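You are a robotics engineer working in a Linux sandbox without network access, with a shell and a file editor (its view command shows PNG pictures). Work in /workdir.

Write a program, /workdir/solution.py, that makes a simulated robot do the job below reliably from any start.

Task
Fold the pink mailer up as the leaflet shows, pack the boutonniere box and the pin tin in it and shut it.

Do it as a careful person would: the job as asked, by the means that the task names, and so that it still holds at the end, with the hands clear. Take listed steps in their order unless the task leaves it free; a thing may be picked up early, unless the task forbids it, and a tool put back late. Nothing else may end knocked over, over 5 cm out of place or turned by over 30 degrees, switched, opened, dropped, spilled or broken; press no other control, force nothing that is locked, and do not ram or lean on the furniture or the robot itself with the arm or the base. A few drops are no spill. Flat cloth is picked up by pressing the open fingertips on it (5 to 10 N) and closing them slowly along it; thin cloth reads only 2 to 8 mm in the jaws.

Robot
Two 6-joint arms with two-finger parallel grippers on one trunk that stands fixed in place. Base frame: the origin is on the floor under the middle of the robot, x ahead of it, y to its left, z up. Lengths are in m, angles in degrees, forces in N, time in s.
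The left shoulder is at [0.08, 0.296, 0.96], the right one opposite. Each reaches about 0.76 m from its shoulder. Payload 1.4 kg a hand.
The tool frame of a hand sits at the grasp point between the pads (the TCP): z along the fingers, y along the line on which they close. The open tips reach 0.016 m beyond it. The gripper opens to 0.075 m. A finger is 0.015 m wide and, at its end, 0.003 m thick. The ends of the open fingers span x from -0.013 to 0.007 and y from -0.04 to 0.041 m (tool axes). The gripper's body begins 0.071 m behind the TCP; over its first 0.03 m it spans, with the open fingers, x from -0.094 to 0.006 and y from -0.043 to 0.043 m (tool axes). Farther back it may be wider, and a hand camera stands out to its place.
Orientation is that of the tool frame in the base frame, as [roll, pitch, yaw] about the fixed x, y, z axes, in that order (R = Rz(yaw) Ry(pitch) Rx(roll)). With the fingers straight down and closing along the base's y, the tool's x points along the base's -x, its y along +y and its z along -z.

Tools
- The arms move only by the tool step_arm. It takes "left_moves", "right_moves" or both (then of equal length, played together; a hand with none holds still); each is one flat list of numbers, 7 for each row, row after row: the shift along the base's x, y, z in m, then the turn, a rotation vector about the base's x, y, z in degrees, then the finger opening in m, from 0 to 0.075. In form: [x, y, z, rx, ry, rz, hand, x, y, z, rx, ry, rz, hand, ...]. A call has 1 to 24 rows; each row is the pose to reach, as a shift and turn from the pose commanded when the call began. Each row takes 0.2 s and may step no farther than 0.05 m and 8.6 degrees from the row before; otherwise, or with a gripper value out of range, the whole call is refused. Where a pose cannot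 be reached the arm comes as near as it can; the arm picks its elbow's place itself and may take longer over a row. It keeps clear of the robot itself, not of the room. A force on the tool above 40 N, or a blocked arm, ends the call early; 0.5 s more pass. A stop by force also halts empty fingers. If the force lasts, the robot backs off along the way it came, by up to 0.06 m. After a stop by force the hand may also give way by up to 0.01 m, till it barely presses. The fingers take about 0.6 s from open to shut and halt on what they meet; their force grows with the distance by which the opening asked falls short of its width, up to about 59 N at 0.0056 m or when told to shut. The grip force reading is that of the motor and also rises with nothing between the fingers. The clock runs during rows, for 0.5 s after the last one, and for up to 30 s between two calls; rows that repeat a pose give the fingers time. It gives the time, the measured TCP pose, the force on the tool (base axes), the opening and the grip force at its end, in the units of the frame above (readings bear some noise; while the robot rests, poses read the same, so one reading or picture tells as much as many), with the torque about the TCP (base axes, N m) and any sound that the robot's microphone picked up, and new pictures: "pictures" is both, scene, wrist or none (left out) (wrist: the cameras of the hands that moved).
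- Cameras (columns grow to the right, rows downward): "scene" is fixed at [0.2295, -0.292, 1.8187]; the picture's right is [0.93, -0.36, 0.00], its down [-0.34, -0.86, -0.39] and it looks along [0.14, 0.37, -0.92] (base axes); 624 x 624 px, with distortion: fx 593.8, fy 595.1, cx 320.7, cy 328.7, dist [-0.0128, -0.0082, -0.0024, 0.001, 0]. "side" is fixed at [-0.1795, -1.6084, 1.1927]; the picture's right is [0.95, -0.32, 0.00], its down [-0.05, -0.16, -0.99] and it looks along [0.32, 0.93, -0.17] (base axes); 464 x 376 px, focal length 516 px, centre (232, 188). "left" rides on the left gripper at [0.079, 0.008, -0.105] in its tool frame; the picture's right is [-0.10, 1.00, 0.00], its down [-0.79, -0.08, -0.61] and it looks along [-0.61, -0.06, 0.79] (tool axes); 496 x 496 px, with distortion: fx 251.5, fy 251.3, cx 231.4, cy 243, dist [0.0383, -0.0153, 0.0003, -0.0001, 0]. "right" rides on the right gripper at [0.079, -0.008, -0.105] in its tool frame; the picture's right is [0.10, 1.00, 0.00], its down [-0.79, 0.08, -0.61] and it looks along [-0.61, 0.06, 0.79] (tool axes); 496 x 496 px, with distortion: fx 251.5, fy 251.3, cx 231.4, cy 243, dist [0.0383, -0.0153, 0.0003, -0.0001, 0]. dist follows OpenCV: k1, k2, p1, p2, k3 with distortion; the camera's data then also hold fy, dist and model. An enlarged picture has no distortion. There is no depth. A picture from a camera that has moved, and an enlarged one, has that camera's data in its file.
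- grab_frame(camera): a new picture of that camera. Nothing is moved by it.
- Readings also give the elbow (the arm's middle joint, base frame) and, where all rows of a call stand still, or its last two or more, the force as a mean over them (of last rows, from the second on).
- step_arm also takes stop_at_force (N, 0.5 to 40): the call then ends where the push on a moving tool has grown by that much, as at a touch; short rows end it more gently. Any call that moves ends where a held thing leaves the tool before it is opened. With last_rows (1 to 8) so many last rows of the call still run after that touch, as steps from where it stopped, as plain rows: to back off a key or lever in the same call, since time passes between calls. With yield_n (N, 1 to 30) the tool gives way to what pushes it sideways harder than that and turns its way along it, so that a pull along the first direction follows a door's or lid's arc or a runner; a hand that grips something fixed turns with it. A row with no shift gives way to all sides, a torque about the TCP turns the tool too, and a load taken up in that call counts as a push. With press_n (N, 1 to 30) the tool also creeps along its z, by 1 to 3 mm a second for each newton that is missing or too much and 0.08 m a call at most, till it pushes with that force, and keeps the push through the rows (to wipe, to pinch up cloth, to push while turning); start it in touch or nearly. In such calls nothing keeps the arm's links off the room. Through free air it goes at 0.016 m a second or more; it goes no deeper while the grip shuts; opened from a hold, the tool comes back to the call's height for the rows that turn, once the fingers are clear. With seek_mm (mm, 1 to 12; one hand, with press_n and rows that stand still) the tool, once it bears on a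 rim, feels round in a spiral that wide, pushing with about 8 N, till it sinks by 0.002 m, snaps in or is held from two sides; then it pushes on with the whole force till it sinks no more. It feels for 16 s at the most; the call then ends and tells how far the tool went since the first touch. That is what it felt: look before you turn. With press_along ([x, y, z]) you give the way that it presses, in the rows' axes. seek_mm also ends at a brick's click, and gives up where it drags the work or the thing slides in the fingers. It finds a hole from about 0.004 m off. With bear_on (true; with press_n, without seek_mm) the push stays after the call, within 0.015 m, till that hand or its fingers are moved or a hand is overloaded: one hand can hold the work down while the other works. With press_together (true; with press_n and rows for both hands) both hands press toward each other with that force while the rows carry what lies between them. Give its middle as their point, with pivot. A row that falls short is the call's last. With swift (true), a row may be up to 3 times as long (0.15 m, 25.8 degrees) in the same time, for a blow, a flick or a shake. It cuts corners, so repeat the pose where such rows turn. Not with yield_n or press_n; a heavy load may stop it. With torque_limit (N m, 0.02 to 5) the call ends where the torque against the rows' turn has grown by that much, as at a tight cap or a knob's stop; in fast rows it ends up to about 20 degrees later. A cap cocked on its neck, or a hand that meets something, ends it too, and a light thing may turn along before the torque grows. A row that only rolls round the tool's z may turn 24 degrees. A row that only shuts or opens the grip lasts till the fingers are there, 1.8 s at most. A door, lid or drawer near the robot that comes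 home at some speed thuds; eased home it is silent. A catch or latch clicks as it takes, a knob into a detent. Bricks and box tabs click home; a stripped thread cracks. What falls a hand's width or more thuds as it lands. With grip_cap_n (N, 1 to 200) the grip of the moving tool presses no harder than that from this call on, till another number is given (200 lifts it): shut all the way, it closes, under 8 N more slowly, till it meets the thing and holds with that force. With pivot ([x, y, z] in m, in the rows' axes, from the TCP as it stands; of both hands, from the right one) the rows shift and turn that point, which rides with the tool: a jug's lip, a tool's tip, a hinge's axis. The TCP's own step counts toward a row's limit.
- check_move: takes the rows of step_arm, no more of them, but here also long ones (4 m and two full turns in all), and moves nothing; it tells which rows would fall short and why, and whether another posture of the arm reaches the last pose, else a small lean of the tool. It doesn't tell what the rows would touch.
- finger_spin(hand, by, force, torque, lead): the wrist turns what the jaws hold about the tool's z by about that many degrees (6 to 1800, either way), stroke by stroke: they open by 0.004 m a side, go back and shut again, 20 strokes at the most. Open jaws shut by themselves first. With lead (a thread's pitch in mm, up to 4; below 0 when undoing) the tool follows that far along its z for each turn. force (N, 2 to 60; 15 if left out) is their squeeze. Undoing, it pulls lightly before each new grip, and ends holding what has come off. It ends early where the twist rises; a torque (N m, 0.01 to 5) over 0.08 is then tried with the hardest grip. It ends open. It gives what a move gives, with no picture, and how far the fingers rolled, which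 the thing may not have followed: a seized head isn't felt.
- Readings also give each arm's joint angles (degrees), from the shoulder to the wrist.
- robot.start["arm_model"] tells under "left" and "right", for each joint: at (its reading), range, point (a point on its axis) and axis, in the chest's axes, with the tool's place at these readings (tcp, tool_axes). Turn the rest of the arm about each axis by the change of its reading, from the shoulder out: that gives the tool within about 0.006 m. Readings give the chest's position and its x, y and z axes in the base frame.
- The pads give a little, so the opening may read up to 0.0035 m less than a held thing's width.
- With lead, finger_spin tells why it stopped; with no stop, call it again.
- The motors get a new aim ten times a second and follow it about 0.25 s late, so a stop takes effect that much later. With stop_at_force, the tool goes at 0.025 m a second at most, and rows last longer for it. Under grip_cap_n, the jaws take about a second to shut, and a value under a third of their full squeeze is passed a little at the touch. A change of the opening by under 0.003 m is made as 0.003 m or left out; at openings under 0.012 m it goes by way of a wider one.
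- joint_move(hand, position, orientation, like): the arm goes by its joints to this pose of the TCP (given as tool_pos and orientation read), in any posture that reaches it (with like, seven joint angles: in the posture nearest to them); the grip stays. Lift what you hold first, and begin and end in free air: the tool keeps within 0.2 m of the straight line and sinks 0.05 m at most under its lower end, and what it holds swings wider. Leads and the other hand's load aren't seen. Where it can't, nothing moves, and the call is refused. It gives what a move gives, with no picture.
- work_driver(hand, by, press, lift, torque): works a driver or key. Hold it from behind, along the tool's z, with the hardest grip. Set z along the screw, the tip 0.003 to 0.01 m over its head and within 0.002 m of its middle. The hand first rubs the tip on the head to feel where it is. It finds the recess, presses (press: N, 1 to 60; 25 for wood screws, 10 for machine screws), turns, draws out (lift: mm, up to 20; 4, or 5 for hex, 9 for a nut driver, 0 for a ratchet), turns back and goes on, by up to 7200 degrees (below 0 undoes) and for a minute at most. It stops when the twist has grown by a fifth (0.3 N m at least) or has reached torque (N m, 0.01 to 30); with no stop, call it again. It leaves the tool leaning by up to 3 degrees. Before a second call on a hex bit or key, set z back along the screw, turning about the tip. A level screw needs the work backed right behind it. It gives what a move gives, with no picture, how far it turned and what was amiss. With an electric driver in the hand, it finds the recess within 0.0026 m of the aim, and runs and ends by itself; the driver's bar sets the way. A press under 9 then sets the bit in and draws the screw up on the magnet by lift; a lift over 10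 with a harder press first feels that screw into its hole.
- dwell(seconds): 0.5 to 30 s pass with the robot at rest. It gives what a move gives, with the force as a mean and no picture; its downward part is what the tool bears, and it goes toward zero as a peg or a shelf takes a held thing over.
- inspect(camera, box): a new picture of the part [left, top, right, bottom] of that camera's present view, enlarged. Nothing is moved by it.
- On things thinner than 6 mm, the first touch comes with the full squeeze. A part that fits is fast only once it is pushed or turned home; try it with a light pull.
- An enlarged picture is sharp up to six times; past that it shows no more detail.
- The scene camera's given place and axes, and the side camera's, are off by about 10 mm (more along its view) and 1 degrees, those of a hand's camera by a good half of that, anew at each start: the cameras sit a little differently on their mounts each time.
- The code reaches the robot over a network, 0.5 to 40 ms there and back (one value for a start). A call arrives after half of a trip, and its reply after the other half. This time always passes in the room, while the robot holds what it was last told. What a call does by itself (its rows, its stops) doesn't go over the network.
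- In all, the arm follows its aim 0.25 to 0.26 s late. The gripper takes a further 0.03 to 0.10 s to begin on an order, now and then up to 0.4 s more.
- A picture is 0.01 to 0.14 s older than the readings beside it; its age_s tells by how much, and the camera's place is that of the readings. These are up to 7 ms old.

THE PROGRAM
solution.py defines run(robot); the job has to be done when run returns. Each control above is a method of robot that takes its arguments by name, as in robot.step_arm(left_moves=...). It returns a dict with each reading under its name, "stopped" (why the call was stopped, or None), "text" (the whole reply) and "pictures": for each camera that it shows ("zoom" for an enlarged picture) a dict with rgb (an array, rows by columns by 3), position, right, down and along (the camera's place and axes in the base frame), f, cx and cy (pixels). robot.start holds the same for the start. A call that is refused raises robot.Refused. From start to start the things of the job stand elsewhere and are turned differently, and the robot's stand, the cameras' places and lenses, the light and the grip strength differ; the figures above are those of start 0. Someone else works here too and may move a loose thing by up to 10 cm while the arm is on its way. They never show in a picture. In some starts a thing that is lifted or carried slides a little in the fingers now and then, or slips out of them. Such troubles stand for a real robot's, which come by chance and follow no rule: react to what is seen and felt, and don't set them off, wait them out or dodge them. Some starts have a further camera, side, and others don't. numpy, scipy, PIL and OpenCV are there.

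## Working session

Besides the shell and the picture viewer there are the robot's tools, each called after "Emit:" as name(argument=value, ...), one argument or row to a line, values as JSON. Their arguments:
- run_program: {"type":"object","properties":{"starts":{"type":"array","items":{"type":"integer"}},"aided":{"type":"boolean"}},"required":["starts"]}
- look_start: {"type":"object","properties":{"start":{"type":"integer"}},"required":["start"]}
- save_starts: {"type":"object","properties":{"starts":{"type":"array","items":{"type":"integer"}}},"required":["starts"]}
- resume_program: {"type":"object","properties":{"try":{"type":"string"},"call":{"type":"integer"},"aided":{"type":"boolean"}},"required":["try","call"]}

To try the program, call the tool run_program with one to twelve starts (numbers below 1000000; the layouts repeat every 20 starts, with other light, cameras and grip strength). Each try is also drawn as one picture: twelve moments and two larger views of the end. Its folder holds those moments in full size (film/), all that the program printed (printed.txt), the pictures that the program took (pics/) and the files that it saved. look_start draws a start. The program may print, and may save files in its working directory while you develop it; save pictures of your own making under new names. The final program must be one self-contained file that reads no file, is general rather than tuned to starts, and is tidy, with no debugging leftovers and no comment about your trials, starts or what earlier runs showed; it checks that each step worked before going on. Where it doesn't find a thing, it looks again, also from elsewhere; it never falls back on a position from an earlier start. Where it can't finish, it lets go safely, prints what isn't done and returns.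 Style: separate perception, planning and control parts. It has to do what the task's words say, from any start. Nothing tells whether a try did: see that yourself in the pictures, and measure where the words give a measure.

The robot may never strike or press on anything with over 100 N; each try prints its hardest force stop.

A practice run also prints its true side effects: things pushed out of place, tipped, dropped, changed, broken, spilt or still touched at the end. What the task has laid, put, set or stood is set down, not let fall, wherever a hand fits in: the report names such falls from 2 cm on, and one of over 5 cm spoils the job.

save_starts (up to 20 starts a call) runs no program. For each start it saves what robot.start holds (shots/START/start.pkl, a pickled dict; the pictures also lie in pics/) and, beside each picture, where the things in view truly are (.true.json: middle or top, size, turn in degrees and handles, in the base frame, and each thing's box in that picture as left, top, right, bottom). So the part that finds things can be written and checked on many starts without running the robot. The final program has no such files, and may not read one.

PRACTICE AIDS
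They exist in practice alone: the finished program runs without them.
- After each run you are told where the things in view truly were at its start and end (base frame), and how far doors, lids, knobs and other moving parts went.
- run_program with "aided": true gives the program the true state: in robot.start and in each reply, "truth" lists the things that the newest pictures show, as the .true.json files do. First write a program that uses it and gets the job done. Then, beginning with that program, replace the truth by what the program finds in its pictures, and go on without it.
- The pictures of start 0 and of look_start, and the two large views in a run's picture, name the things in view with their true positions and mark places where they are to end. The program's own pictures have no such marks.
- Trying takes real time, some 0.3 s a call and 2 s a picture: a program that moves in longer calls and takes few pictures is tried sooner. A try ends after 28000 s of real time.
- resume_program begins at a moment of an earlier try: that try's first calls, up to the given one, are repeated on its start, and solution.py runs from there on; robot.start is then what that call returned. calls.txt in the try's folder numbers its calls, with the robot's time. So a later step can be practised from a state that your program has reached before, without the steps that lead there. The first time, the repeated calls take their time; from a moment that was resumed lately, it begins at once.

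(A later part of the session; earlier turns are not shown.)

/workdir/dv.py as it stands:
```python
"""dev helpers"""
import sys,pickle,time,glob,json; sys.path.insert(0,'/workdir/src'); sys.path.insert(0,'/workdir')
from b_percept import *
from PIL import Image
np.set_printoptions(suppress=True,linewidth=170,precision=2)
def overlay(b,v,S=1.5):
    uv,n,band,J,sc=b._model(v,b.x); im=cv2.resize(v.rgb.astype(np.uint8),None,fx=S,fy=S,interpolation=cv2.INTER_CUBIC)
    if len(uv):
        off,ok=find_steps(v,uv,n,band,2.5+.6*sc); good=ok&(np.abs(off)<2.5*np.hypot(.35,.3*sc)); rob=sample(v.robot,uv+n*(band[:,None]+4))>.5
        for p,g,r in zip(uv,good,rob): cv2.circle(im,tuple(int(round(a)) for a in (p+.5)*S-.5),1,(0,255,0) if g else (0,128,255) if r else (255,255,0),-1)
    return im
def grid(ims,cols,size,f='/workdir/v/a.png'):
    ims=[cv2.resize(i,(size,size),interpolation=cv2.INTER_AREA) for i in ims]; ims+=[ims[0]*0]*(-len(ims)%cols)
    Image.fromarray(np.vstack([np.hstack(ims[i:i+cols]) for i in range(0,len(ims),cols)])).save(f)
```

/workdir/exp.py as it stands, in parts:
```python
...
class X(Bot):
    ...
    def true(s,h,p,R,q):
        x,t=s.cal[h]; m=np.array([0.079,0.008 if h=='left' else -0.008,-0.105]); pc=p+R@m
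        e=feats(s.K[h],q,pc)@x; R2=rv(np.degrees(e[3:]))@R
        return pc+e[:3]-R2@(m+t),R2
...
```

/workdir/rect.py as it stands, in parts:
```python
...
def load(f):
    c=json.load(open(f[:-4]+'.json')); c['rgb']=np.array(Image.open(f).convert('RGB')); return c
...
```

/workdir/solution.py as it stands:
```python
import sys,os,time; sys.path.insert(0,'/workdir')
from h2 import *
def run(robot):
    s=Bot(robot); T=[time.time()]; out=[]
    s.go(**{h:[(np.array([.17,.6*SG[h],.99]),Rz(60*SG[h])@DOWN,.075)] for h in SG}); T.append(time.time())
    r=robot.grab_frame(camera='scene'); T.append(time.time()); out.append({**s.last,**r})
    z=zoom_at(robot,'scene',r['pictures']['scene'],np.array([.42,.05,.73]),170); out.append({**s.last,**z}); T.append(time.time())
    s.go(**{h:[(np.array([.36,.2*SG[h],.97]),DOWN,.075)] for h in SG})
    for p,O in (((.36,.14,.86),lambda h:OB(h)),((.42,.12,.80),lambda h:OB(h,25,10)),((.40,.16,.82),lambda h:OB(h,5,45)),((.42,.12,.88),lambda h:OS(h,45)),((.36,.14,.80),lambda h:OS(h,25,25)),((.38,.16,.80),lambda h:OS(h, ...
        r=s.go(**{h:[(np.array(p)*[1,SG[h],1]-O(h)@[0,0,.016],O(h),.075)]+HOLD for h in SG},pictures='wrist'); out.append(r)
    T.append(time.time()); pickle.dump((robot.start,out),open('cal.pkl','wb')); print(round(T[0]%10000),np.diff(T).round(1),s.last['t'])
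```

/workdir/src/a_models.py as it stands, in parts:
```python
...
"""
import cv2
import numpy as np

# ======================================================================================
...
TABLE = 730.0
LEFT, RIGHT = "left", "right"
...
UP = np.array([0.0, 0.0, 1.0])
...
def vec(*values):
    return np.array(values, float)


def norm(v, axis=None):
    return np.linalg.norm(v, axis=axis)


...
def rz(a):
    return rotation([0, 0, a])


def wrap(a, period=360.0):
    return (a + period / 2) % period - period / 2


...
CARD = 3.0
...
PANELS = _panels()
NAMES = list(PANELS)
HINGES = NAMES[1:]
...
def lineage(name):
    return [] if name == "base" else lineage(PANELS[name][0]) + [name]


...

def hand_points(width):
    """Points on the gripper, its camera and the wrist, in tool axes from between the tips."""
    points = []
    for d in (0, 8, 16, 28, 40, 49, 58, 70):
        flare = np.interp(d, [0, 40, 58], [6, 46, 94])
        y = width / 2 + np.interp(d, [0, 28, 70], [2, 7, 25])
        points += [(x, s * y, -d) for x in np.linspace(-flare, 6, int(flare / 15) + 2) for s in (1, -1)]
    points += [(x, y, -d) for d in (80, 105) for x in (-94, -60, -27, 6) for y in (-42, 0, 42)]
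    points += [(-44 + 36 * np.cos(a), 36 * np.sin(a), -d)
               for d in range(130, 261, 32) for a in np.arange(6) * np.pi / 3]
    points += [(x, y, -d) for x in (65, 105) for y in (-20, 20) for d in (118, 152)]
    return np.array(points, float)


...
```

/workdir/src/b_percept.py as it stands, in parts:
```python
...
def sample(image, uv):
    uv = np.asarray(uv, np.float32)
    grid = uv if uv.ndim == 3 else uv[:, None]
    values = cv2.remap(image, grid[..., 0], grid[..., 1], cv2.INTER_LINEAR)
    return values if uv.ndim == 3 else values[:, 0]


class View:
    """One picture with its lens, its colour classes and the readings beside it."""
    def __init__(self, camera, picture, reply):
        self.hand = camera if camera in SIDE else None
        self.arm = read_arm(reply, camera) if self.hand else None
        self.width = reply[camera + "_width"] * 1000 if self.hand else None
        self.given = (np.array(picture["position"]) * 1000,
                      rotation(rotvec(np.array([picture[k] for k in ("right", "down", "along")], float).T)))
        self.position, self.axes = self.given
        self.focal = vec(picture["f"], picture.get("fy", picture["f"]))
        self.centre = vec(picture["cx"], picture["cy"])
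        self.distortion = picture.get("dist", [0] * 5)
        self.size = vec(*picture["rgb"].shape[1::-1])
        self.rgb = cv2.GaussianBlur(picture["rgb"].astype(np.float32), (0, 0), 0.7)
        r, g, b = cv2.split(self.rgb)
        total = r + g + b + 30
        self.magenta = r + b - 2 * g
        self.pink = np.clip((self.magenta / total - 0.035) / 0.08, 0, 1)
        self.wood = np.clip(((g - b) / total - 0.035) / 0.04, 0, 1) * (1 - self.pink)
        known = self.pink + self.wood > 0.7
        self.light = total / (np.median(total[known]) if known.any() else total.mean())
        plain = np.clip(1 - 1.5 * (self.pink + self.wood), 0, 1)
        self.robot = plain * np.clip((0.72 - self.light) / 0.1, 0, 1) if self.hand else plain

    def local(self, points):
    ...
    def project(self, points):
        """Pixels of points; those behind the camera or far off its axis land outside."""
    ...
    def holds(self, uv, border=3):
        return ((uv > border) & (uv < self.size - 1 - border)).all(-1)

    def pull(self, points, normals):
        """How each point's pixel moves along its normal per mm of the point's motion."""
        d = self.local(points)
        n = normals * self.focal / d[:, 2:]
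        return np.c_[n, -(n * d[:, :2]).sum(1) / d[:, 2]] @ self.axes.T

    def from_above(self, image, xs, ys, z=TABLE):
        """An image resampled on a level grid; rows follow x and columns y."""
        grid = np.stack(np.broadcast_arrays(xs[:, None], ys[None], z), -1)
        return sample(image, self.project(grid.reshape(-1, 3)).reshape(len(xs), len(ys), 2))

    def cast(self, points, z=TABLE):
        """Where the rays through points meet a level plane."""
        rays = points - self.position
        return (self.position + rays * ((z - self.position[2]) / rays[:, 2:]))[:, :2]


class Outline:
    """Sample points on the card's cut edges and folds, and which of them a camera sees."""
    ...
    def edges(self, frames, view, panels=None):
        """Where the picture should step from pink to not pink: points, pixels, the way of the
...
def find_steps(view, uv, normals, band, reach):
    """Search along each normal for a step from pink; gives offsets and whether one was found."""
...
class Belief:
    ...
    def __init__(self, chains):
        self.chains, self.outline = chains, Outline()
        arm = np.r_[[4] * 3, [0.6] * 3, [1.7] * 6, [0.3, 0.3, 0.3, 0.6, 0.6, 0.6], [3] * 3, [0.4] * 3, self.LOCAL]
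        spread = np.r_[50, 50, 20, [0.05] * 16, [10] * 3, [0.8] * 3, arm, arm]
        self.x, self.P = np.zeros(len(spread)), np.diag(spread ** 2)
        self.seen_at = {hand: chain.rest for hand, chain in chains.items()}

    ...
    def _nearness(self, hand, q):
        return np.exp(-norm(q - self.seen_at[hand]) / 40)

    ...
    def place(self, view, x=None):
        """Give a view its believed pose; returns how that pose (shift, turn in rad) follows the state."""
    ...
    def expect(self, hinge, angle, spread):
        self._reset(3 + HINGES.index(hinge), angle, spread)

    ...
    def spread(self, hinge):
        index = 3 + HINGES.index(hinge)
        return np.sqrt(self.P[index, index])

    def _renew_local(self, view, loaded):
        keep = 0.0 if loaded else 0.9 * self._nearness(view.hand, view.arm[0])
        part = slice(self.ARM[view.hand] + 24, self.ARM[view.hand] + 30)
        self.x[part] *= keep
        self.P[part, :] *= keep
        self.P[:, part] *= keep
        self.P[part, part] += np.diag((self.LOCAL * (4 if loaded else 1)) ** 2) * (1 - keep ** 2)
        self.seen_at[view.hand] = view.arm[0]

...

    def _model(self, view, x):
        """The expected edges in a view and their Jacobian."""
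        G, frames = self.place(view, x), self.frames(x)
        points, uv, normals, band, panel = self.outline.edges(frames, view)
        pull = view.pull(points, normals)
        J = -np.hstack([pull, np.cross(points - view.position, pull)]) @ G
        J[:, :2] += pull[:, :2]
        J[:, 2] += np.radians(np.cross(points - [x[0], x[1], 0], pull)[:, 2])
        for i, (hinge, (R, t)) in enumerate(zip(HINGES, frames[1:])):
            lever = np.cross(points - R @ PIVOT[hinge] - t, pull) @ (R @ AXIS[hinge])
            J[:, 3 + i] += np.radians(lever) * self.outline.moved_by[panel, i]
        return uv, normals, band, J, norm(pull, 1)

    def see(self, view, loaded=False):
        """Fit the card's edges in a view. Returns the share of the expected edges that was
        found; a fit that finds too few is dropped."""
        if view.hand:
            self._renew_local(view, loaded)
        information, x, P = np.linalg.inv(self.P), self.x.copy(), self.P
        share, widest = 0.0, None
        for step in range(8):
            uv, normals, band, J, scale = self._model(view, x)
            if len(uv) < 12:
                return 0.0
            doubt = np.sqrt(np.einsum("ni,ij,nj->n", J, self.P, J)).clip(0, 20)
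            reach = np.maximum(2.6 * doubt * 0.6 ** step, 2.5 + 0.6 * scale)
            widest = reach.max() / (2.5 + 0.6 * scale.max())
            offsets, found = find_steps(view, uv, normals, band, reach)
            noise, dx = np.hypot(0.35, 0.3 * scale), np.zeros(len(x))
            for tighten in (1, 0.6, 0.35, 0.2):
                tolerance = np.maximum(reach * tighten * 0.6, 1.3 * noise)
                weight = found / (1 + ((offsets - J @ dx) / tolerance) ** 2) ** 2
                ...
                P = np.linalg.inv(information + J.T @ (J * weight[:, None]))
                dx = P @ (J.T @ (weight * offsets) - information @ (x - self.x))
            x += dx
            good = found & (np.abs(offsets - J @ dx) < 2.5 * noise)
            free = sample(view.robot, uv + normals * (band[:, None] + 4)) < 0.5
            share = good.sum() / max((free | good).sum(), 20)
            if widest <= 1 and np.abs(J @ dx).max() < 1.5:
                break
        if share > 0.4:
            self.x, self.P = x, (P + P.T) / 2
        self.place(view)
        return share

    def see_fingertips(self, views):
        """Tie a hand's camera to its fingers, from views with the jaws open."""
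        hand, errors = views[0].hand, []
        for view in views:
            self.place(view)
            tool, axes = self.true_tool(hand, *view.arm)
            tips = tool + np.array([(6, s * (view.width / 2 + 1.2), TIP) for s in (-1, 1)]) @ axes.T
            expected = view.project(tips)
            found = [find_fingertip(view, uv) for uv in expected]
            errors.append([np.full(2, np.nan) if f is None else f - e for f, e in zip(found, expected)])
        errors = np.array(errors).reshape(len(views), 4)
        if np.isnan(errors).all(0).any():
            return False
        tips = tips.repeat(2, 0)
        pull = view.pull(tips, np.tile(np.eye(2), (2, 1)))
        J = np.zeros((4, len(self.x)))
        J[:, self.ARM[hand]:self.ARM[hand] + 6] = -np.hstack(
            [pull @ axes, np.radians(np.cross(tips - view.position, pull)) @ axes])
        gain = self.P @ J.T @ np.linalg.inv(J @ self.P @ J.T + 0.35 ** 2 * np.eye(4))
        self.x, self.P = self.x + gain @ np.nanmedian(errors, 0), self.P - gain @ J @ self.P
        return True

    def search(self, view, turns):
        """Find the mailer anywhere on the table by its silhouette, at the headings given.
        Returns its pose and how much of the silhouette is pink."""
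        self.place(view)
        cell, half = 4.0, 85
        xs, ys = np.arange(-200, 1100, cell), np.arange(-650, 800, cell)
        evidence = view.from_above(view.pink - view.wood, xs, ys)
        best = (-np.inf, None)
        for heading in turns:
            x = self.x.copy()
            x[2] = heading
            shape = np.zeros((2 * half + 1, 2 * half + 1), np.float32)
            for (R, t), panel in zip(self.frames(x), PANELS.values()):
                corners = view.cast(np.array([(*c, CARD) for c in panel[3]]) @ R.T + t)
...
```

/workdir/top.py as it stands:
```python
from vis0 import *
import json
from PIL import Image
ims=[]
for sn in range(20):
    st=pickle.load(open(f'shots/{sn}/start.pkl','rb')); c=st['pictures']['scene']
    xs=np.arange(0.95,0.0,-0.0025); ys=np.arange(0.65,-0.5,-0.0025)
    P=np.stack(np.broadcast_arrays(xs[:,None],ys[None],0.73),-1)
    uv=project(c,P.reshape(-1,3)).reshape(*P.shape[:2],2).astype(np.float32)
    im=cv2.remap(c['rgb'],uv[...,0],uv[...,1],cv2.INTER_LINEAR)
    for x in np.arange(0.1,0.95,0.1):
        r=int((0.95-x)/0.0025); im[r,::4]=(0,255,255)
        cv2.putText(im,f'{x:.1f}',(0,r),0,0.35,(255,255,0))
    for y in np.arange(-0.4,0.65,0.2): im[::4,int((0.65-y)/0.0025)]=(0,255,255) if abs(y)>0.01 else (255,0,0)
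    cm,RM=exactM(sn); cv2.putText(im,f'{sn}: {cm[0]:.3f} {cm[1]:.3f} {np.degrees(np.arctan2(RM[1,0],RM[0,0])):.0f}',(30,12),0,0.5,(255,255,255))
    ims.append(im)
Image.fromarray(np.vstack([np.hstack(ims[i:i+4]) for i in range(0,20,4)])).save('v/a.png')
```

```bash
cd /workdir; cat shots/3/pics/000_scene.true.json | python3 -c "
import json,sys
d=json.load(sys.stdin)
for t in d['things']: print({k:v for k,v in t.items() if k not in ('box',)})
" | cut -c1-260; cat runs/029_start3/printed.txt | cut -c1-200
```

```text
{'name': 'pink mailer', 'centre': [0.357, -0.023, 0.731], 'size': [0.176, 0.113, 0.003], 'yaw': -95.0, 'tilt': 0, 'foot_top_z': [0.73, 0.733]}
{'name': 'boutonniere box', 'centre': [0.467, -0.245, 0.742], 'size': [0.09, 0.046, 0.024], 'yaw': 132.0, 'tilt': 0, 'foot_top_z': [0.73, 0.754]}
{'name': 'pink mailer inside', 'top': [0.361, -0.023, 0.733], 'size': [0.132, 0.086], 'yaw': -95.0}
{'name': 'pin tin', 'centre': [0.489, 0.353, 0.739], 'size': [0.048, 0.048, 0.018], 'yaw': 49.0, 'tilt': 0, 'foot_top_z': [0.73, 0.748]}
{'name': 'pink mailer left wall top', 'centre': [0.371, 0.134, 0.731], 'moves': 'turns', 'axis': [1.0, -0.09, 0.0], 'pivot': [0.371, 0.13, 0.731], 'now': 0.0, 'shut_open': [90.0, 0.0]}
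{'name': 'pink mailer left inner wall', 'centre': [0.374, 0.169, 0.731], 'handles': [[0.376, 0.193, 0.731]], 'moves': 'turns', 'axis': [1.0, -0.09, 0.0], 'pivot': [0.371, 0.137, 0.731], 'now': 0.0, 'shut_open': [90.0, 0.0]}
{'name': 'pink mailer left outer wall', 'centre': [0.368, 0.098, 0.731], 'moves': 'turns', 'axis': [1.0, -0.09, 0.0], 'pivot': [0.365, 0.065, 0.731], 'now': -0.0, 'shut_open': [90.0, 0.0]}
{'name': 'pink mailer left front ear', 'centre': [0.279, 0.095, 0.731], 'handles': [[0.285, 0.114, 0.731]], 'moves': 'turns', 'axis': [1.0, -0.09, 0.0], 'pivot': [0.275, 0.07, 0.731], 'now': -0.0, 'shut_open': [90.0, 0.0]}
{'name': 'pink mailer left back ear', 'centre': [0.454, 0.079, 0.731], 'handles': [[0.452, 0.099, 0.731]], 'moves': 'turns', 'axis': [1.0, -0.09, 0.0], 'pivot': [0.454, 0.054, 0.731], 'now': 0.0, 'shut_open': [90.0, 0.0]}
{'name': 'short cream rose', 'centre': [0.336, 0.383, 0.808], 'size': [0.046, 0.046, 0.14], 'yaw': -90.0, 'tilt': 1, 'foot_top_z': [0.737, 0.879]}
{'name': 'short cream rose', 'centre': [0.246, 0.383, 0.808], 'size': [0.046, 0.046, 0.14], 'yaw': -90.0, 'tilt': 1, 'foot_top_z': [0.737, 0.879]}
{'name': 'pink mailer front wall', 'centre': [0.269, -0.015, 0.731], 'moves': 'turns', 'axis': [0.09, 1.0, 0.0], 'pivot': [0.301, -0.018, 0.731], 'now': 0.0, 'shut_open': [90.0, 0.0]}
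{'name': 'pink mailer left lid wing', 'centre': [0.542, 0.062, 0.731], 'handles': [[0.555, 0.085, 0.731]], 'moves': 'turns', 'axis': [1.0, -0.09, 0.0], 'pivot': [0.538, 0.038, 0.731], 'now': 0.0, 'shut_open': [90.0, 0.0]}
{'name': 'pink mailer back wall', 'centre': [0.446, -0.031, 0.731], 'moves': 'turns', 'axis': [-0.09, -1.0, 0.0], 'pivot': [0.413, -0.028, 0.731], 'now': -0.0, 'shut_open': [90.0, 0.0]}
{'name': 'short red rose', 'centre': [0.336, 0.459, 0.808], 'size': [0.046, 0.046, 0.14], 'yaw': -90.0, 'tilt': 1, 'foot_top_z': [0.737, 0.879]}
{'name': 'pink mailer lid', 'centre': [0.533, -0.038, 0.731], 'moves': 'turns', 'axis': [-0.09, -1.0, 0.0], 'pivot': [0.478, -0.034, 0.731], 'now': -0.0, 'shut_open': [90.0, 0.0]}
hold [-12. -11.   4.] [-1.  0. 22.] 0.0 41.7 F=13 lW=19 rI=12 | [356. -21.] -5.1
under [163.  91.  13.] [ 3.  2. -1.] 0.0 39.1 F=13 lW=47 rI=12 | [356. -21.] -5.1
45 [137.  91.  64.] [ 5.  2. -4.] 0.0 39.5 F=13 lW=47 B=31 L=4 rI=12 | [357. -21.] -5.0
95 [62. 89. 98.] [3. 2. 0.] 0.0 39.5 F=13 lW=38 B=84 L=4 rI=12 | [357. -21.] -5.0
back [155.  84.  46.] [-4.  0.  1.] 0.0 39.5 F=13 lW=24 B=41 rI=12 | [357. -21.] -5.1
hold [  -1. -145.    4.] [ 0. -1. 17.] 0.0 41.5 F=13 lW=24 B=41 rI=12 | [356. -22.] -4.8
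100 [57. 58. 83.] [ 5.  2. -1.] 0.0 39.0 F=13 lW=26 B=94 L=4 rI=12 rT=2 | [355. -23.] -5.0
130 [16. 55. 66.] [ 3.  1. -0.] 0.0 39.6 F=13 lW=26 B=126 L=3 rI=12 rT=2 | [355. -22.] -4.7
150 [ 1. 52. 54.] [3. 2. 5.] 0.0 39.1 lBE=-4 F=13 lW=26 B=139 L=6 rI=12 rBE=-5 rT=2 | [355. -22.] -4.8
160 [-3. 50. 48.] [5. 2. 9.] 0.0 39.8 lBE=-10 F=13 lW=26 B=142 L=10 rI=12 rBE=-10 rT=2 | [355. -22.] -4.8
rest [95. 51. 81.] [-3.  0.  1.] 0.0 39.2 lBE=-9 F=13 lW=26 B=85 rI=12 rBE=-9 rT=2 | [354. -22.] -4.4
```

```bash
cd /workdir; cp v/a.png v/cal.png; python3 top.py; python3 lay.py | cut -c1-150; cat runs/034_start3/solution.py | tail -n +3; head -c 1500 runs/035_start3/printed.txt; tail -n +3 runs/046_start3/solution.py; tail -n +3 runs/045_start3/solution.py
```

```text
[[-148.  -88.    2.  -88.    2. -118.]
 [ 173.  118.  175.   88.  178.  118.]] [ 11.12   7.04 105.8   66.72  90.11  10.82]
0 [0.404 0.147] -26 box [ 287. -207.] 48 tin [-194.  161.]  lW/l:30 lW/r: - rW/l:15 rW/r: -
1 [0.412 0.027] 37 box [  50. -320.] 42 tin [314. 251.]  lW/l:30 lW/r:45 rW/l: - rW/r:45
2 [0.298 0.032] -7 box [ 185. -196.] 139 tin [114. 300.]  lW/l:15 lW/r:45 rW/l:30 rW/r:15
3 [ 0.357 -0.023] -5 box [ 129. -212.] 137 tin [ 98. 386.]  lW/l:30 lW/r:45 rW/l:45 rW/r:30
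4 [0.299 0.078] -5 box [ 111. -230.] 65 tin [262. 197.]  lW/l: 0 lW/r: - rW/l:15 rW/r:30
5 [0.301 0.092] -5 box [ 209. -198.] 144 tin [-38. 300.]  lW/l: 0 lW/r: - rW/l:15 rW/r:30
6 [0.438 0.139] 33 box [ -86. -271.] 138 tin [206. 242.]  lW/l:15 lW/r: - rW/l:45 rW/r: -
7 [0.299 0.095] -25 box [ 167. -188.] 72 tin [ 92. 351.]  lW/l: 0 lW/r: - rW/l:15 rW/r:30
8 [ 0.296 -0.077] -3 box [ 161. -210.] 93 tin [187. 390.]  lW/l:30 lW/r:15 rW/l:45 rW/r: 0
9 [0.3   0.096] -4 box [ 150. -263.] 19 tin [-39. 277.]  lW/l: 0 lW/r: - rW/l:15 rW/r:30
10 [0.317 0.058] -26 box [  74. -328.] 120 tin [ 54. 296.]  lW/l:15 lW/r: - rW/l:15 rW/r:15
11 [0.31  0.022] -14 box [ 215. -236.] 131 tin [166. 304.]  lW/l:15 lW/r:30 rW/l:30 rW/r:15
12 [0.422 0.149] -25 box [ 208. -227.] 36 tin [-81. 254.]  lW/l:30 lW/r: - rW/l:30 rW/r: -
13 [ 0.393 -0.077] 26 box [ -32. -278.] 166 tin [384. 332.]  lW/l:45 lW/r:30 rW/l: - rW/r:30
14 [0.443 0.188] -1 box [ 149. -285.] 176 tin [176. 221.]  lW/l:30 lW/r: - rW/l:30 rW/r: -
15 [0.259 0.01 ] 13 box [ 198. -264.] 115 tin [209. 243.]  lW/l: 0 lW/r:30 rW/l:15 rW/r:15
16 [0.337 0.03 ] 9 box [ 106. -322.] 24 tin [184. 272.]  lW/l:15 lW/r:45 rW/l:30 rW/r:30
17 [0.244 0.007] 11 box [ 173. -216.] 126 tin [287. 251.]  lW/l: 0 lW/r:30 rW/l:15 rW/r:15
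18 [0.278 0.032] -9 box [ 246. -176.] 74 tin [-86. 322.]  lW/l:15 lW/r:30 rW/l:15 rW/r:15
19 [0.387 0.118] -33 box [ 311. -177.] 157 tin [-124.  168.]  lW/l:30 lW/r: - rW/l:15 rW/r: -
def run(robot):
    b=Y(robot); b.A.update(F=13); b.look(); lift(b,R); b.hover(R,(-20,-200,150),OB(R),.075)
    movebox(b,R,(.54,-.22),-45)
    b.hover(R,(-20,-190,150),OS(R,30,8),0); b.look()
    prise2(b,'F',L,(-47,50),(-1,0),OS(L,10),.072,up=32)
    b.hover(L,(-110,100,100),OS(L,10,20),.04); b.look()
    t=25; RR=OS(L,18,t); w=.035; f=int(-np.sign(RR[0,1]))
    b.hold(R,(24,-62),OS(R,32,8),F=24)
    T=lambda p: b.P(L,p,RR,w,f)
    y=68; ax=RR[:,2]; a0=b.A['F']; e=(place({'F':a0},'F',[-121,y,0])[2]-10)/-ax[2]
    arc=lambda a,d=0,e=e: place({'F':a},'F',[-121-d,y,0])+ax*e
    p=arc(a0); print(p,e)
    b.hover(L,p+[-15,0,20],RR,w,f); b.mv(L,[T(p+[-15,0,0]),T(p)],step=0.005,pictures='wrist'); b.st('under',L,f)
    for A in ((25,30,35),(40,50,60),(70,80,90,100),(110,120,130),(135,140),(145,)):
        b.mv(L,[T(arc(a,0,e+np.interp(a,[60,110],[0,10]))) for a in A],step=0.01,pictures='wrist'); b.st(A[-1],L,f); guard(b)
    b.side((0,0,50),60); b.last=robot.dwell(seconds=6)
    b.mv(L,[T(arc(a,0,20)) for a in range(140,50,-10)],step=0.015,pictures='wrist'); b.st('rest',L,f); lift(b,L,120); b.side((0,0,50),70)
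    b.save()
hold [  -2. -146.    2.] [-1. -1. 21.] 0.0 39.8 lBE=-9 F=20 lW=26 B=70 rI=12 rBE=-9 | [393. -11.] -5.8
100 [55. 48. 58.] [ 5.  0. -1.] 0.0 38.3 lBE=-9 F=20 lW=26 B=99 rI=12 rBE=-9 | [392. -11.] -5.7
130 [27. 49. 48.] [ 2. -0. -0.] 0.0 38.0 lBE=-9 F=20 lW=26 B=129 rI=12 rBE=-9 | [392. -11.] -5.7
150 [18. 46. 38.] [4. 2. 3.] 0.0 38.1 lBE=-12 F=20 lW=26 B=141 rI=12 rBE=-12 | [392. -11.] -5.7
160 [17. 44. 34.] [2. 3. 7.] 0.0 37.9 lBE=-16 F=20 lW=26 B=144 rI=12 rBE=-16 | [392. -11.] -5.7
170 [17. 41. 31.] [ 3.  4. 10.] 0.0 37.6 lBE=-19 F=20 lW=26 B=145 rI=12 rBE=-19 | [392. -11.] -5.7
180 [17. 38. 27.] [ 4.  5. 14.] 0.0 37.6 lBE=-23 F=20 lW=26 B=147 rI=12 rBE=-23 | [392. -11.] -5.7
held [16. 38. 26.] [ 5.  4. 14.] 0.0 37.8 lBE=-34 F=20 lW=26 B=150 rI=12 rBE=-34 | [392. -11.] -5.7
rest [111. 185.  37.] [-3. -1.  0.] 0.0 37.8 lBE=-16 F=20 lW=26 B=89 rI=12 rBE=-16 | [389. -10.] -4.5
under [-112.  -40.   10.] [-1. -2.  1.] 30.9 0.1 lBE=-16 F=20 lW=26 B=89 rI=12 rBE=-16 | [389. -10.] -4.5
closed [-106.  -39.   50.] [-1.  1. -1.] 4.8 7.8 lBE=-16 F=31 lW=26 B=82 rI=12 rBE=-16 | [415. -10.] -3.7
90 [-99. -40.  53.] [-2. -1.  2.] 5.4 27.1 lBE=-16 F=45 lW=26 B=82 rI=12 rBE=-16 | [432. -13.] -4.7
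NOTE stopped in row 6 (right hand): the held thing left the tool; the commanded pose is now the measured one
110 [-104.  -40.   50.] [1. 1. 0.] 0.0 41.7 lBE=-16 F=21 lW=26 B=82 rI=12 rBE=-16 | [452. -14.] -4.4
90 [-120.  -41.   51.] [ 1.  2. -1.] 0.0 41.3 lBE=-16 F=21 lW=26 B=82 rI=12 rBE=-16 | [452def run(robot):
    b=Y(robot); b.look(); b.mv(R,[(np.array([.40,-.15,1.0]),OS(R,15),None)]); carry(b,R,(.425,-.01),0); b.mv(R,[(np.array([.36,-.25,.98]),OB(R),None)]); b.sync(R); b.look()
    holdin(b,R); wall1(b,L); wall2(b,L); roll(b,L); park(b,L); letgo(b,R,OB(R,29,10)); park(b,R); b.look(); b.st('end'); b.save()
def run(robot):
    b=Y(robot); b.look(); holdin(b,R); roll(b,L); park(b,L); letgo(b,R,OB(R,29,10)); park(b,R); b.look(); b.st('end'); b.save()
```

View /workdir/v/a.png

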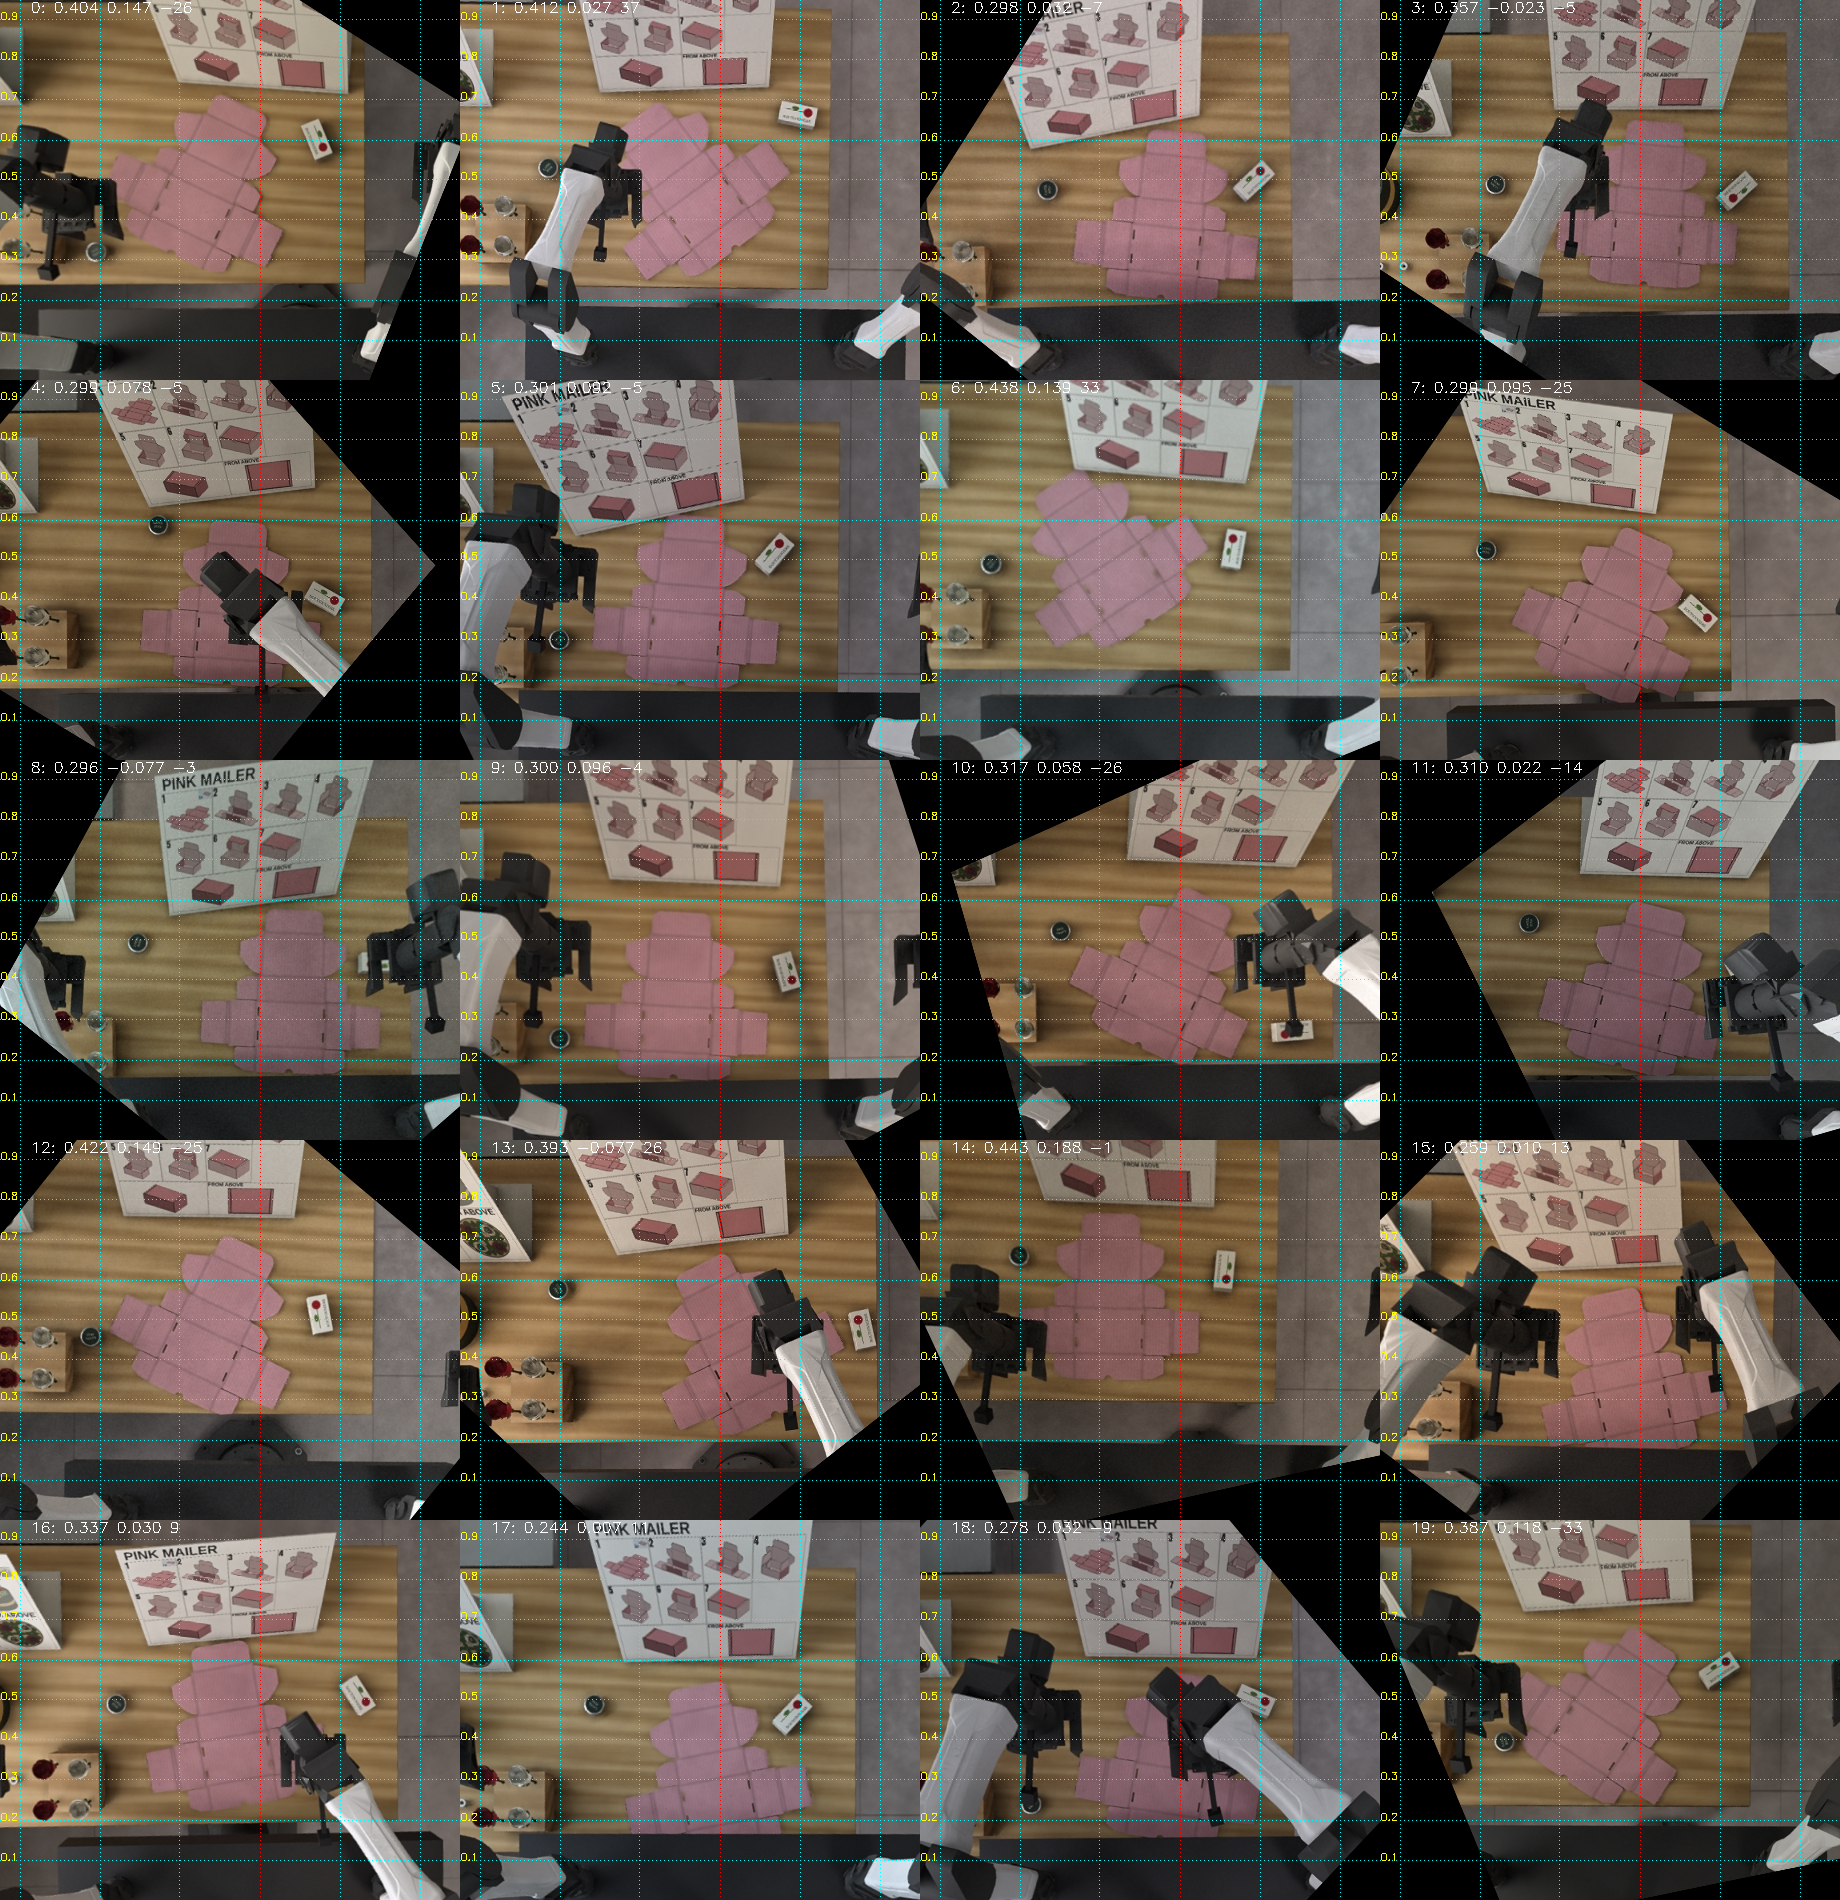

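```bash
cd /workdir
python3 - <<'E'
import re
p='/workdir/src/a_models.py'; s=open(p).read()
s=s.replace('''import cv2
import numpy as np
''','''from copy import copy
from typing import NamedTuple

import cv2
import numpy as np
''')
s=s.replace('''def hand_points(width):''','''def face_points(name, spacing=12.0):
    """A grid of points that lies well inside a panel of the flat blank."""
    corners = np.array(PANELS[name][3], np.float32)
    low, high = corners.min(0) + 4, corners.max(0) - 3
    grid = np.mgrid[low[0]:high[0]:spacing, low[1]:high[1]:spacing].reshape(2, -1).T
    inside = [(*p, CARD / 2) for p in grid if cv2.pointPolygonTest(corners, tuple(p), True) > 3]
    return np.array(inside, float).reshape(-1, 3)


def to_world(pose, points):
    """Points given in the frame of something that lies on the table at x, y and a heading."""
    return np.asarray(points, float) @ rz(pose[2]).T + [pose[0], pose[1], TABLE]


def to_local(pose, points):
    return (np.asarray(points, float) - [pose[0], pose[1], TABLE]) @ rz(pose[2])


class Thing(NamedTuple):
    """Something to pack: its size, how high above its foot it is held, and where it goes."""
    name: str
    length: float
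    width: float
    height: float
    hold: float
    packer: str
    berth: tuple

    @property
    def round(self):
        return self.length == self.width

    def rim(self, grow=0.0):
        """Points round its foot, with their outward normals."""
        if self.round:
            out = np.array([rz(a)[:, 0] for a in range(0, 360, 12)])
            return out * (self.width / 2 + grow), out
        a, b = self.length / 2 + grow, self.width / 2 + grow
        rows = [(u * a, s * b, 0, 0, s, 0) for s in (1, -1) for u in np.linspace(-0.92, 0.92, 14)]
        rows += [(s * a, u * b, 0, s, 0, 0) for s in (1, -1) for u in np.linspace(-0.85, 0.85, 8)]
        return np.hsplit(np.array(rows, float), 2)


BOX = Thing("boutonniere box", 90, 46, 24, 11, RIGHT, (3, -27))
TIN = Thing("pin tin", 48, 48, 18, 7, LEFT, (0, 28))


def hand_points(width):''')
open(p,'w').write(s)

p='/workdir/src/b_percept.py'; s=open(p).read()
s=s.replace('''        self.robot = plain * np.clip((0.72 - self.light) / 0.1, 0, 1) if self.hand else plain
''','''        self.dark = plain * np.clip((0.72 - self.light) / 0.1, 0, 1)
        self.robot = self.dark if self.hand else plain
        self.blue = (b + 10) / (np.median(b[self.wood > 0.7] if (self.wood > 0.7).any() else b) + 10)
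        self.white = np.clip((self.blue - 1.25) / 0.35, 0, 1) * (1 - self.pink)
''')
s=s.replace('''        if share > 0.4:
            self.x, self.P = x, (P + P.T) / 2
        self.place(view)
        return share
''','''        if share > 0.4:
            self.x, self.P = x, (P + P.T) / 2
        self.place(view)
        if loaded:
            self._renew_local(view, False, 0.0)
        return share

    def _support(self, views, x, names):
        """How strongly the views show the named panels where the state x puts them."""
        frames, panels, support = self.frames(x), [NAMES.index(k) for k in names], 0.0
        faces = np.vstack([self.faces[i] @ frames[i][0].T + frames[i][1] for i in panels])
        for view in views:
            points, uv, normals, band, _ = self.outline.edges(frames, view, panels)
            if len(uv):
                reach = 1.5 + 2.2 * norm(view.pull(points, normals), 1)
                offsets, found = find_steps(view, uv, normals, band, reach)
                free = sample(view.robot, uv + normals * (band[:, None] + 4)) < 0.5
                support += (found * (1 - 0.6 * (offsets / reach) ** 2)).sum() - 0.3 * (free & ~found).sum()
            uv = view.project(faces)
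            uv = uv[view.holds(uv)]
            if len(uv):
                support -= 1.5 * (sample(view.pink, uv) + sample(view.robot, uv) < 0.35).sum()
        return support

    def update(self, views, doubtful):
        """Take in views of the mailer. Each doubtful hinge is first tried at all the angles
        that it may have, so that the fit starts near the right one. Returns the views' shares."""
        if doubtful:
            trial = copy(self)
            trial.x, trial.P, trial.seen_at = self.x.copy(), self.P.copy(), dict(self.seen_at)
            firm = [i for i, k in enumerate(NAMES) if not set(lineage(k)) & set(doubtful)]
            for view in views:
                trial.see(view, panels=firm)
            for view in views:
                trial.place(view)
            for hinge in sorted(doubtful, key=HINGES.index):
                index, (low, high) = 3 + HINGES.index(hinge), doubtful[hinge]
                names = [k for k in NAMES if [h for h in lineage(k) if h in doubtful][-1:] == [hinge]]
                angles, scores = np.arange(low, high + 1, 2.0), []
                for trial.x[index] in angles:
                    surprise = abs(trial.x[index] - self.x[index]) / self.spread(hinge)
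                    scores.append(trial._support(views, trial.x, names) - 1.5 * min(surprise, 4))
                trial.x[index] = angles[np.argmax(scores)]
                self.expect(hinge, trial.x[index], 3)
        return [self.see(view) for view in views]
''')
s=s.replace('''    def _renew_local(self, view, loaded):
        keep = 0.0 if loaded else 0.9 * self._nearness(view.hand, view.arm[0])
''','''    def _renew_local(self, view, loaded, keep):
''')
s=s.replace('''            self._renew_local(view, loaded)
        information''','''            self._renew_local(view, loaded, 0.0 if loaded else 0.9 * self._nearness(view.hand, view.arm[0]))
        information''')
s=s.replace('def see(self, view, loaded=False):','def see(self, view, loaded=False, panels=None):')
s=s.replace('uv, normals, band, J, scale = self._model(view, x)\n            if len(uv) < 12:\n                return 0.0','uv, normals, band, J, scale = self._model(view, x, panels)\n            if len(uv) < 12:\n                share = 0.0\n                break')
s=s.replace('def _model(self, view, x):','def _model(self, view, x, panels=None):').replace('self.outline.edges(frames, view)\n        pull','self.outline.edges(frames, view, panels)\n        pull')
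s=s.replace('self.chains, self.outline = chains, Outline()','self.chains, self.outline, self.faces = chains, Outline(), [face_points(k) for k in NAMES]')
s+='''

def find_thing(view, thing, middle, span, floor=0.0):
    """Look for the box or the tin within span of a place. Returns its x, y and yaw, or None."""
    cell, half = 2.0, 34
    xs, ys = (np.arange(c - r - half * cell, c + r + half * cell, cell) for c, r in zip(middle, span))
    top, ground = (view.from_above(image, xs, ys, TABLE + floor + thing.height)
                   for image in (view.dark if thing.round else view.white, view.pink if floor else view.wood))
    grid, best = np.mgrid[-half:half + 1, -half:half + 1].T.swapaxes(0, 1) * cell, (0.0, None)
    for yaw in [0] if thing.round else range(-90, 90, 6):
        along, across = np.abs(grid @ rz(yaw)[:2, :2]).transpose(2, 0, 1)
        out = np.hypot(along, across) - thing.width / 2 if thing.round else np.maximum(
            along - thing.length / 2, across - thing.width / 2)
        bands = [(-99, -7), (-2, 6), (9, 18)] if thing.round else [(-99, -2), (3, 12), (6, 16)]
        masks = [((out > low) & (out < high)).astype(np.float32) for low, high in bands]
        inside, border, around = (cv2.matchTemplate(image, mask / mask.sum(), cv2.TM_CCORR)
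                                  for image, mask in zip((top, top, ground), masks))
        _, score, _, (j, i) = cv2.minMaxLoc((inside - border) * (0.4 + 0.6 * around))
        if score > best[0]:
            best = (score, vec(xs[i + half], ys[j + half], yaw))
    return fit_thing(view, thing, best[1], floor) if best[0] > 0.33 else None


def fit_thing(view, thing, pose, floor):
    """Refine a thing's place on the steps in brightness at its edges."""
    if thing.round:
        (outer, out), inner = thing.rim(), thing.rim(-3.5)[0]
        points, ways = np.vstack([outer, inner]) + thing.height * UP, np.vstack([out, -out])
    else:
        rim, out = thing.rim()
        seen = ((to_local(pose, view.position) - rim) * out).sum(1) > 60
        points, ways = np.vstack([rim + thing.height * UP, rim[seen]]), np.vstack([out, out[seen]])
    for step in (3.0, 1.5, 0.5):
        tries = [pose + step * vec(i, j, k) for i in range(-3, 4) for j in range(-3, 4)
                 for k in ([0] if thing.round else (-1, 0, 1))]
        sides = [view.project(np.vstack([to_world(p, points + ways * d + floor * UP) for p in tries]))
                 for d in (-1 - step / 2, 1 + step / 2)]
        bright, dim = (sample(view.blue, uv) for uv in sides)
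        pose = tries[(bright - dim).clip(-0.2, 0.8).reshape(len(tries), -1).sum(1).argmax()]
    return pose


class Room:
    """A map of the table from the scene camera. Wherever a ray ends on bare wood, it is free."""

    CELL, LOW, HIGH = 4.0, vec(0, -560), vec(960, 720)
    TALLEST = 165.0

    def __init__(self, view, covers):
        """covers: convex sets of points for what lies on the table and is known already."""
        self.view = view
        self.xs, self.ys = (np.arange(low, high, self.CELL) for low, high in zip(self.LOW, self.HIGH))
        bare = (view.from_above(view.wood, self.xs, self.ys) > 0.3).astype(np.uint8)
        for points in covers:
            self.paint(bare, view.cast(points), 10)
        bare = cv2.morphologyEx(bare, cv2.MORPH_CLOSE, np.ones((3, 3), np.uint8))
        bare = cv2.morphologyEx(bare, cv2.MORPH_OPEN, np.ones((3, 3), np.uint8))
        _, labels, stats, _ = cv2.connectedComponentsWithStats(bare)
        self.bare = labels == 1 + stats[1:, cv2.CC_STAT_AREA].argmax()
        self.right = np.median(self.ys[self.bare[self.bare.sum(1) > 100].argmax(1)])
        self.front = np.median(self.xs[self.bare[:, self.bare.sum(0) > 60].argmax(0)])
        beyond = (self.xs[:, None] < self.front + 20) | (self.ys[None] < self.right + 20)
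        self.distance = self.distances(self.bare | beyond)

    def distances(self, free):
        """Signed distance of each cell from what is not free."""
        inside, outside_ = (cv2.distanceTransform(m.astype(np.uint8), cv2.DIST_L2, 5) for m in (free, ~free))
        return (inside - outside_) * self.CELL

    def paint(self, grid, points, grow=0.0):
        cells = np.round((points[:, :2] - self.LOW) / self.CELL).astype(np.int32)[:, ::-1]
        hull = cv2.convexHull(np.ascontiguousarray(cells))
        cv2.fillConvexPoly(grid, hull, 1)
        cv2.polylines(grid, [hull], True, 1, max(1, int(2 * grow / self.CELL)))

    def read(self, grid, points):
        cells = np.round((points[..., :2] - self.LOW) / self.CELL).astype(int).clip(0, np.array(grid.shape) - 1)
        return grid[cells[..., 0], cells[..., 1]]

    def clearance(self, points):
        """How far points stay from the rack, the flowers, the leaflet and all that is unseen."""
        seen = self.read(self.distance, self.view.cast(points))
        below = self.read(self.distance, points - np.outer(points[:, 2] - TABLE, [0.2, 0, 0]))
        above = np.where(points[:, 1] > 330, points[:, 2] - TABLE - self.TALLEST, -np.inf)
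        return np.maximum(np.maximum(seen, below), above)
'''
open(p,'w').write(s)
E
cat > t2.py <<'E'
from dv import *
for sn in range(20):
    st=pickle.load(open(f'shots/{sn}/start.pkl','rb')); T={t['name']:t for f in glob.glob(f'shots/{sn}/pics/*.true.json') for t in json.load(open(f))['things']}
    vis={t['name'] for t in json.load(open(f'shots/{sn}/pics/000_scene.true.json'))['things']}
    v=View('scene',st['pictures']['scene'],st); t=time.time(); print(sn,end=' ')
    for th in (BOX,TIN):
        p=find_thing(v,th,(450,60),(320,480)); tr=T.get(th.name)
        print(th.name[:3],th.name in vis,None if p is None else (p[:2]-np.array(tr['centre'][:2])*1000).round() if tr else p, None if p is None or th.round or not tr else round(wrap(p[2]-tr['yaw'],180),1),end=' | ')
    print(round(time.time()-t,2),st['pictures']['scene']['position'])
E
python3 t2.py; python3 -c "
import pickle
o=pickle.load(open('runs/039_start3/probe.pkl','rb')); print(o[3][4][:700]); print(o[0][4][:400])"; head -c 900 runs/039_start3/printed.txt
```

```text
0 bou True [22. 20.] 0.0 | pin True [-30. 131.] None | 0.35 [ 0.23 -0.29  1.82]
1 bou True [10.  6.] -0.5 | pin True [17.  8.] None | 0.35 [0.1  0.   2.14]
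2 bou True [36.  6.] 1.5 | pin True [23. 13.] None | 0.36 [0.15 0.11 1.83]
3 bou True [3. 9.] 1.0 | pin True [-4.  6.] None | 0.3 [0.18 0.13 1.78]
4 bou True [11.  0.] 0.5 | pin True [-174. -344.] None | 0.31 [ 0.23 -0.11  1.7 ]
5 bou True [ 16. -11.] 0.0 | pin True [12.  2.] None | 0.31 [ 0.14 -0.03  1.77]
6 bou True [8. 4.] -1.0 | pin True [10. 12.] None | 0.28 [0.23 0.01 1.85]
7 bou True [-0.  4.] 0.0 | pin True [-8.  6.] None | 0.27 [0.43 0.01 1.87]
8 bou True [147. 776.] 87.5 | pin True [-116. -583.] None | 0.31 [0.13 0.19 1.74]
9 bou True [-16.  14.] 0.5 | pin True [17. 79.] None | 0.29 [ 0.09 -0.06  1.81]
10 bou True [412. 761.] 67.0 | pin True [-218. -581.] None | 0.29 [0.21 0.3  1.83]
11 bou True [218. 366.] -28.0 | pin True [-8.  4.] None | 0.29 [0.22 0.32 1.73]
12 bou True [-2. -1.] -0.5 | pin True [2. 5.] None | 0.3 [0.3  0.05 1.87]
13 bou True [-15. -10.] 1.0 | pin True [-344. -570.] None | 0.3 [ 0.26 -0.15  1.76]
14 bou True [ 26. -12.] 0.0 | pin True [-251.  -62.] None | 0.28 [ 0.16 -0.1   1.75]
15 bou True [252. 754.] -39.0 | pin True [-166.   62.] None | 0.28 [ 0.18 -0.14  1.73]
16 bou True [20. 34.] 0.0 | pin True [15. 28.] None | 0.28 [0.49 0.05 1.82]
17 bou True [ 6. -5.] -0.5 | pin True [6. 2.] None | 0.3 [ 0.14 -0.04  1.8 ]
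18 bou True [ 2. -0.] 0.0 | pin True [ 145. -104.] None | 0.29 [ 0.17 -0.01  1.75]
19 bou True [18.  4.] -0.5 | pin True [-38. 101.] None | 0.29 [ 0.12 -0.15  1.76]
right hand would fall short: row 10, 11, 12, 13, 14, 15, 16, 17, 18, 19, 20, 21, 22, 23, 24 (row 10: the arm would meet the robot's body; short by 0.011 m and 0.0 degrees; no clear posture reaches the last pose from here)
right hand would fall short: row 21, 22, 23, 24 (row 21: the arm would meet the robot's body; short by 0.007 m and 0.0 degrees; no clear posture reaches the last pose from here)
{'stopped': 'None', 'text': "right hand would fall short: row 10, 11, 12, 13, 14, 15, 16, 17, 18, 19, 20, 21, 22, 23, 24 (row 10: the arm would meet the robot's body; short by 0.009 m and 0.0 degrees; no clear posture reaches the last pose from here)", 'right hand would fall short': "row 10, 11, 12, 13, 14, 15, 16, 17, 18, 19, 20, 21, 22, 23, 24 (row 10: the arm would meet the robot's body; short by 0.009 m and 0.0 degrees; no clear posture reaches the last pose from here)", 'truth': "[{'name': 'pink mailer', 'centre': [0.357, -0.023, 0.731], 'size': [0.176, 0.113, 0.003], 'yaw': -95.0, 'tilt': 0, 'foot_top_z': [0.73, 0.733]}, {'name': 'boutonniere box', 'centre': [0.467, -0.245, 0.742], 'size': [0.09, 0.046, 0.024], 'yaw': 132.0, 'tilt': 0, 'foot_top_z': [0.73, 0.754]}, {'name': 'pink mailer inside', 'top': [0.361, -0.023, 0.733], 'size': [0.132, 0.086], 'yaw': -95.0}, {'name': 'pin tin
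```

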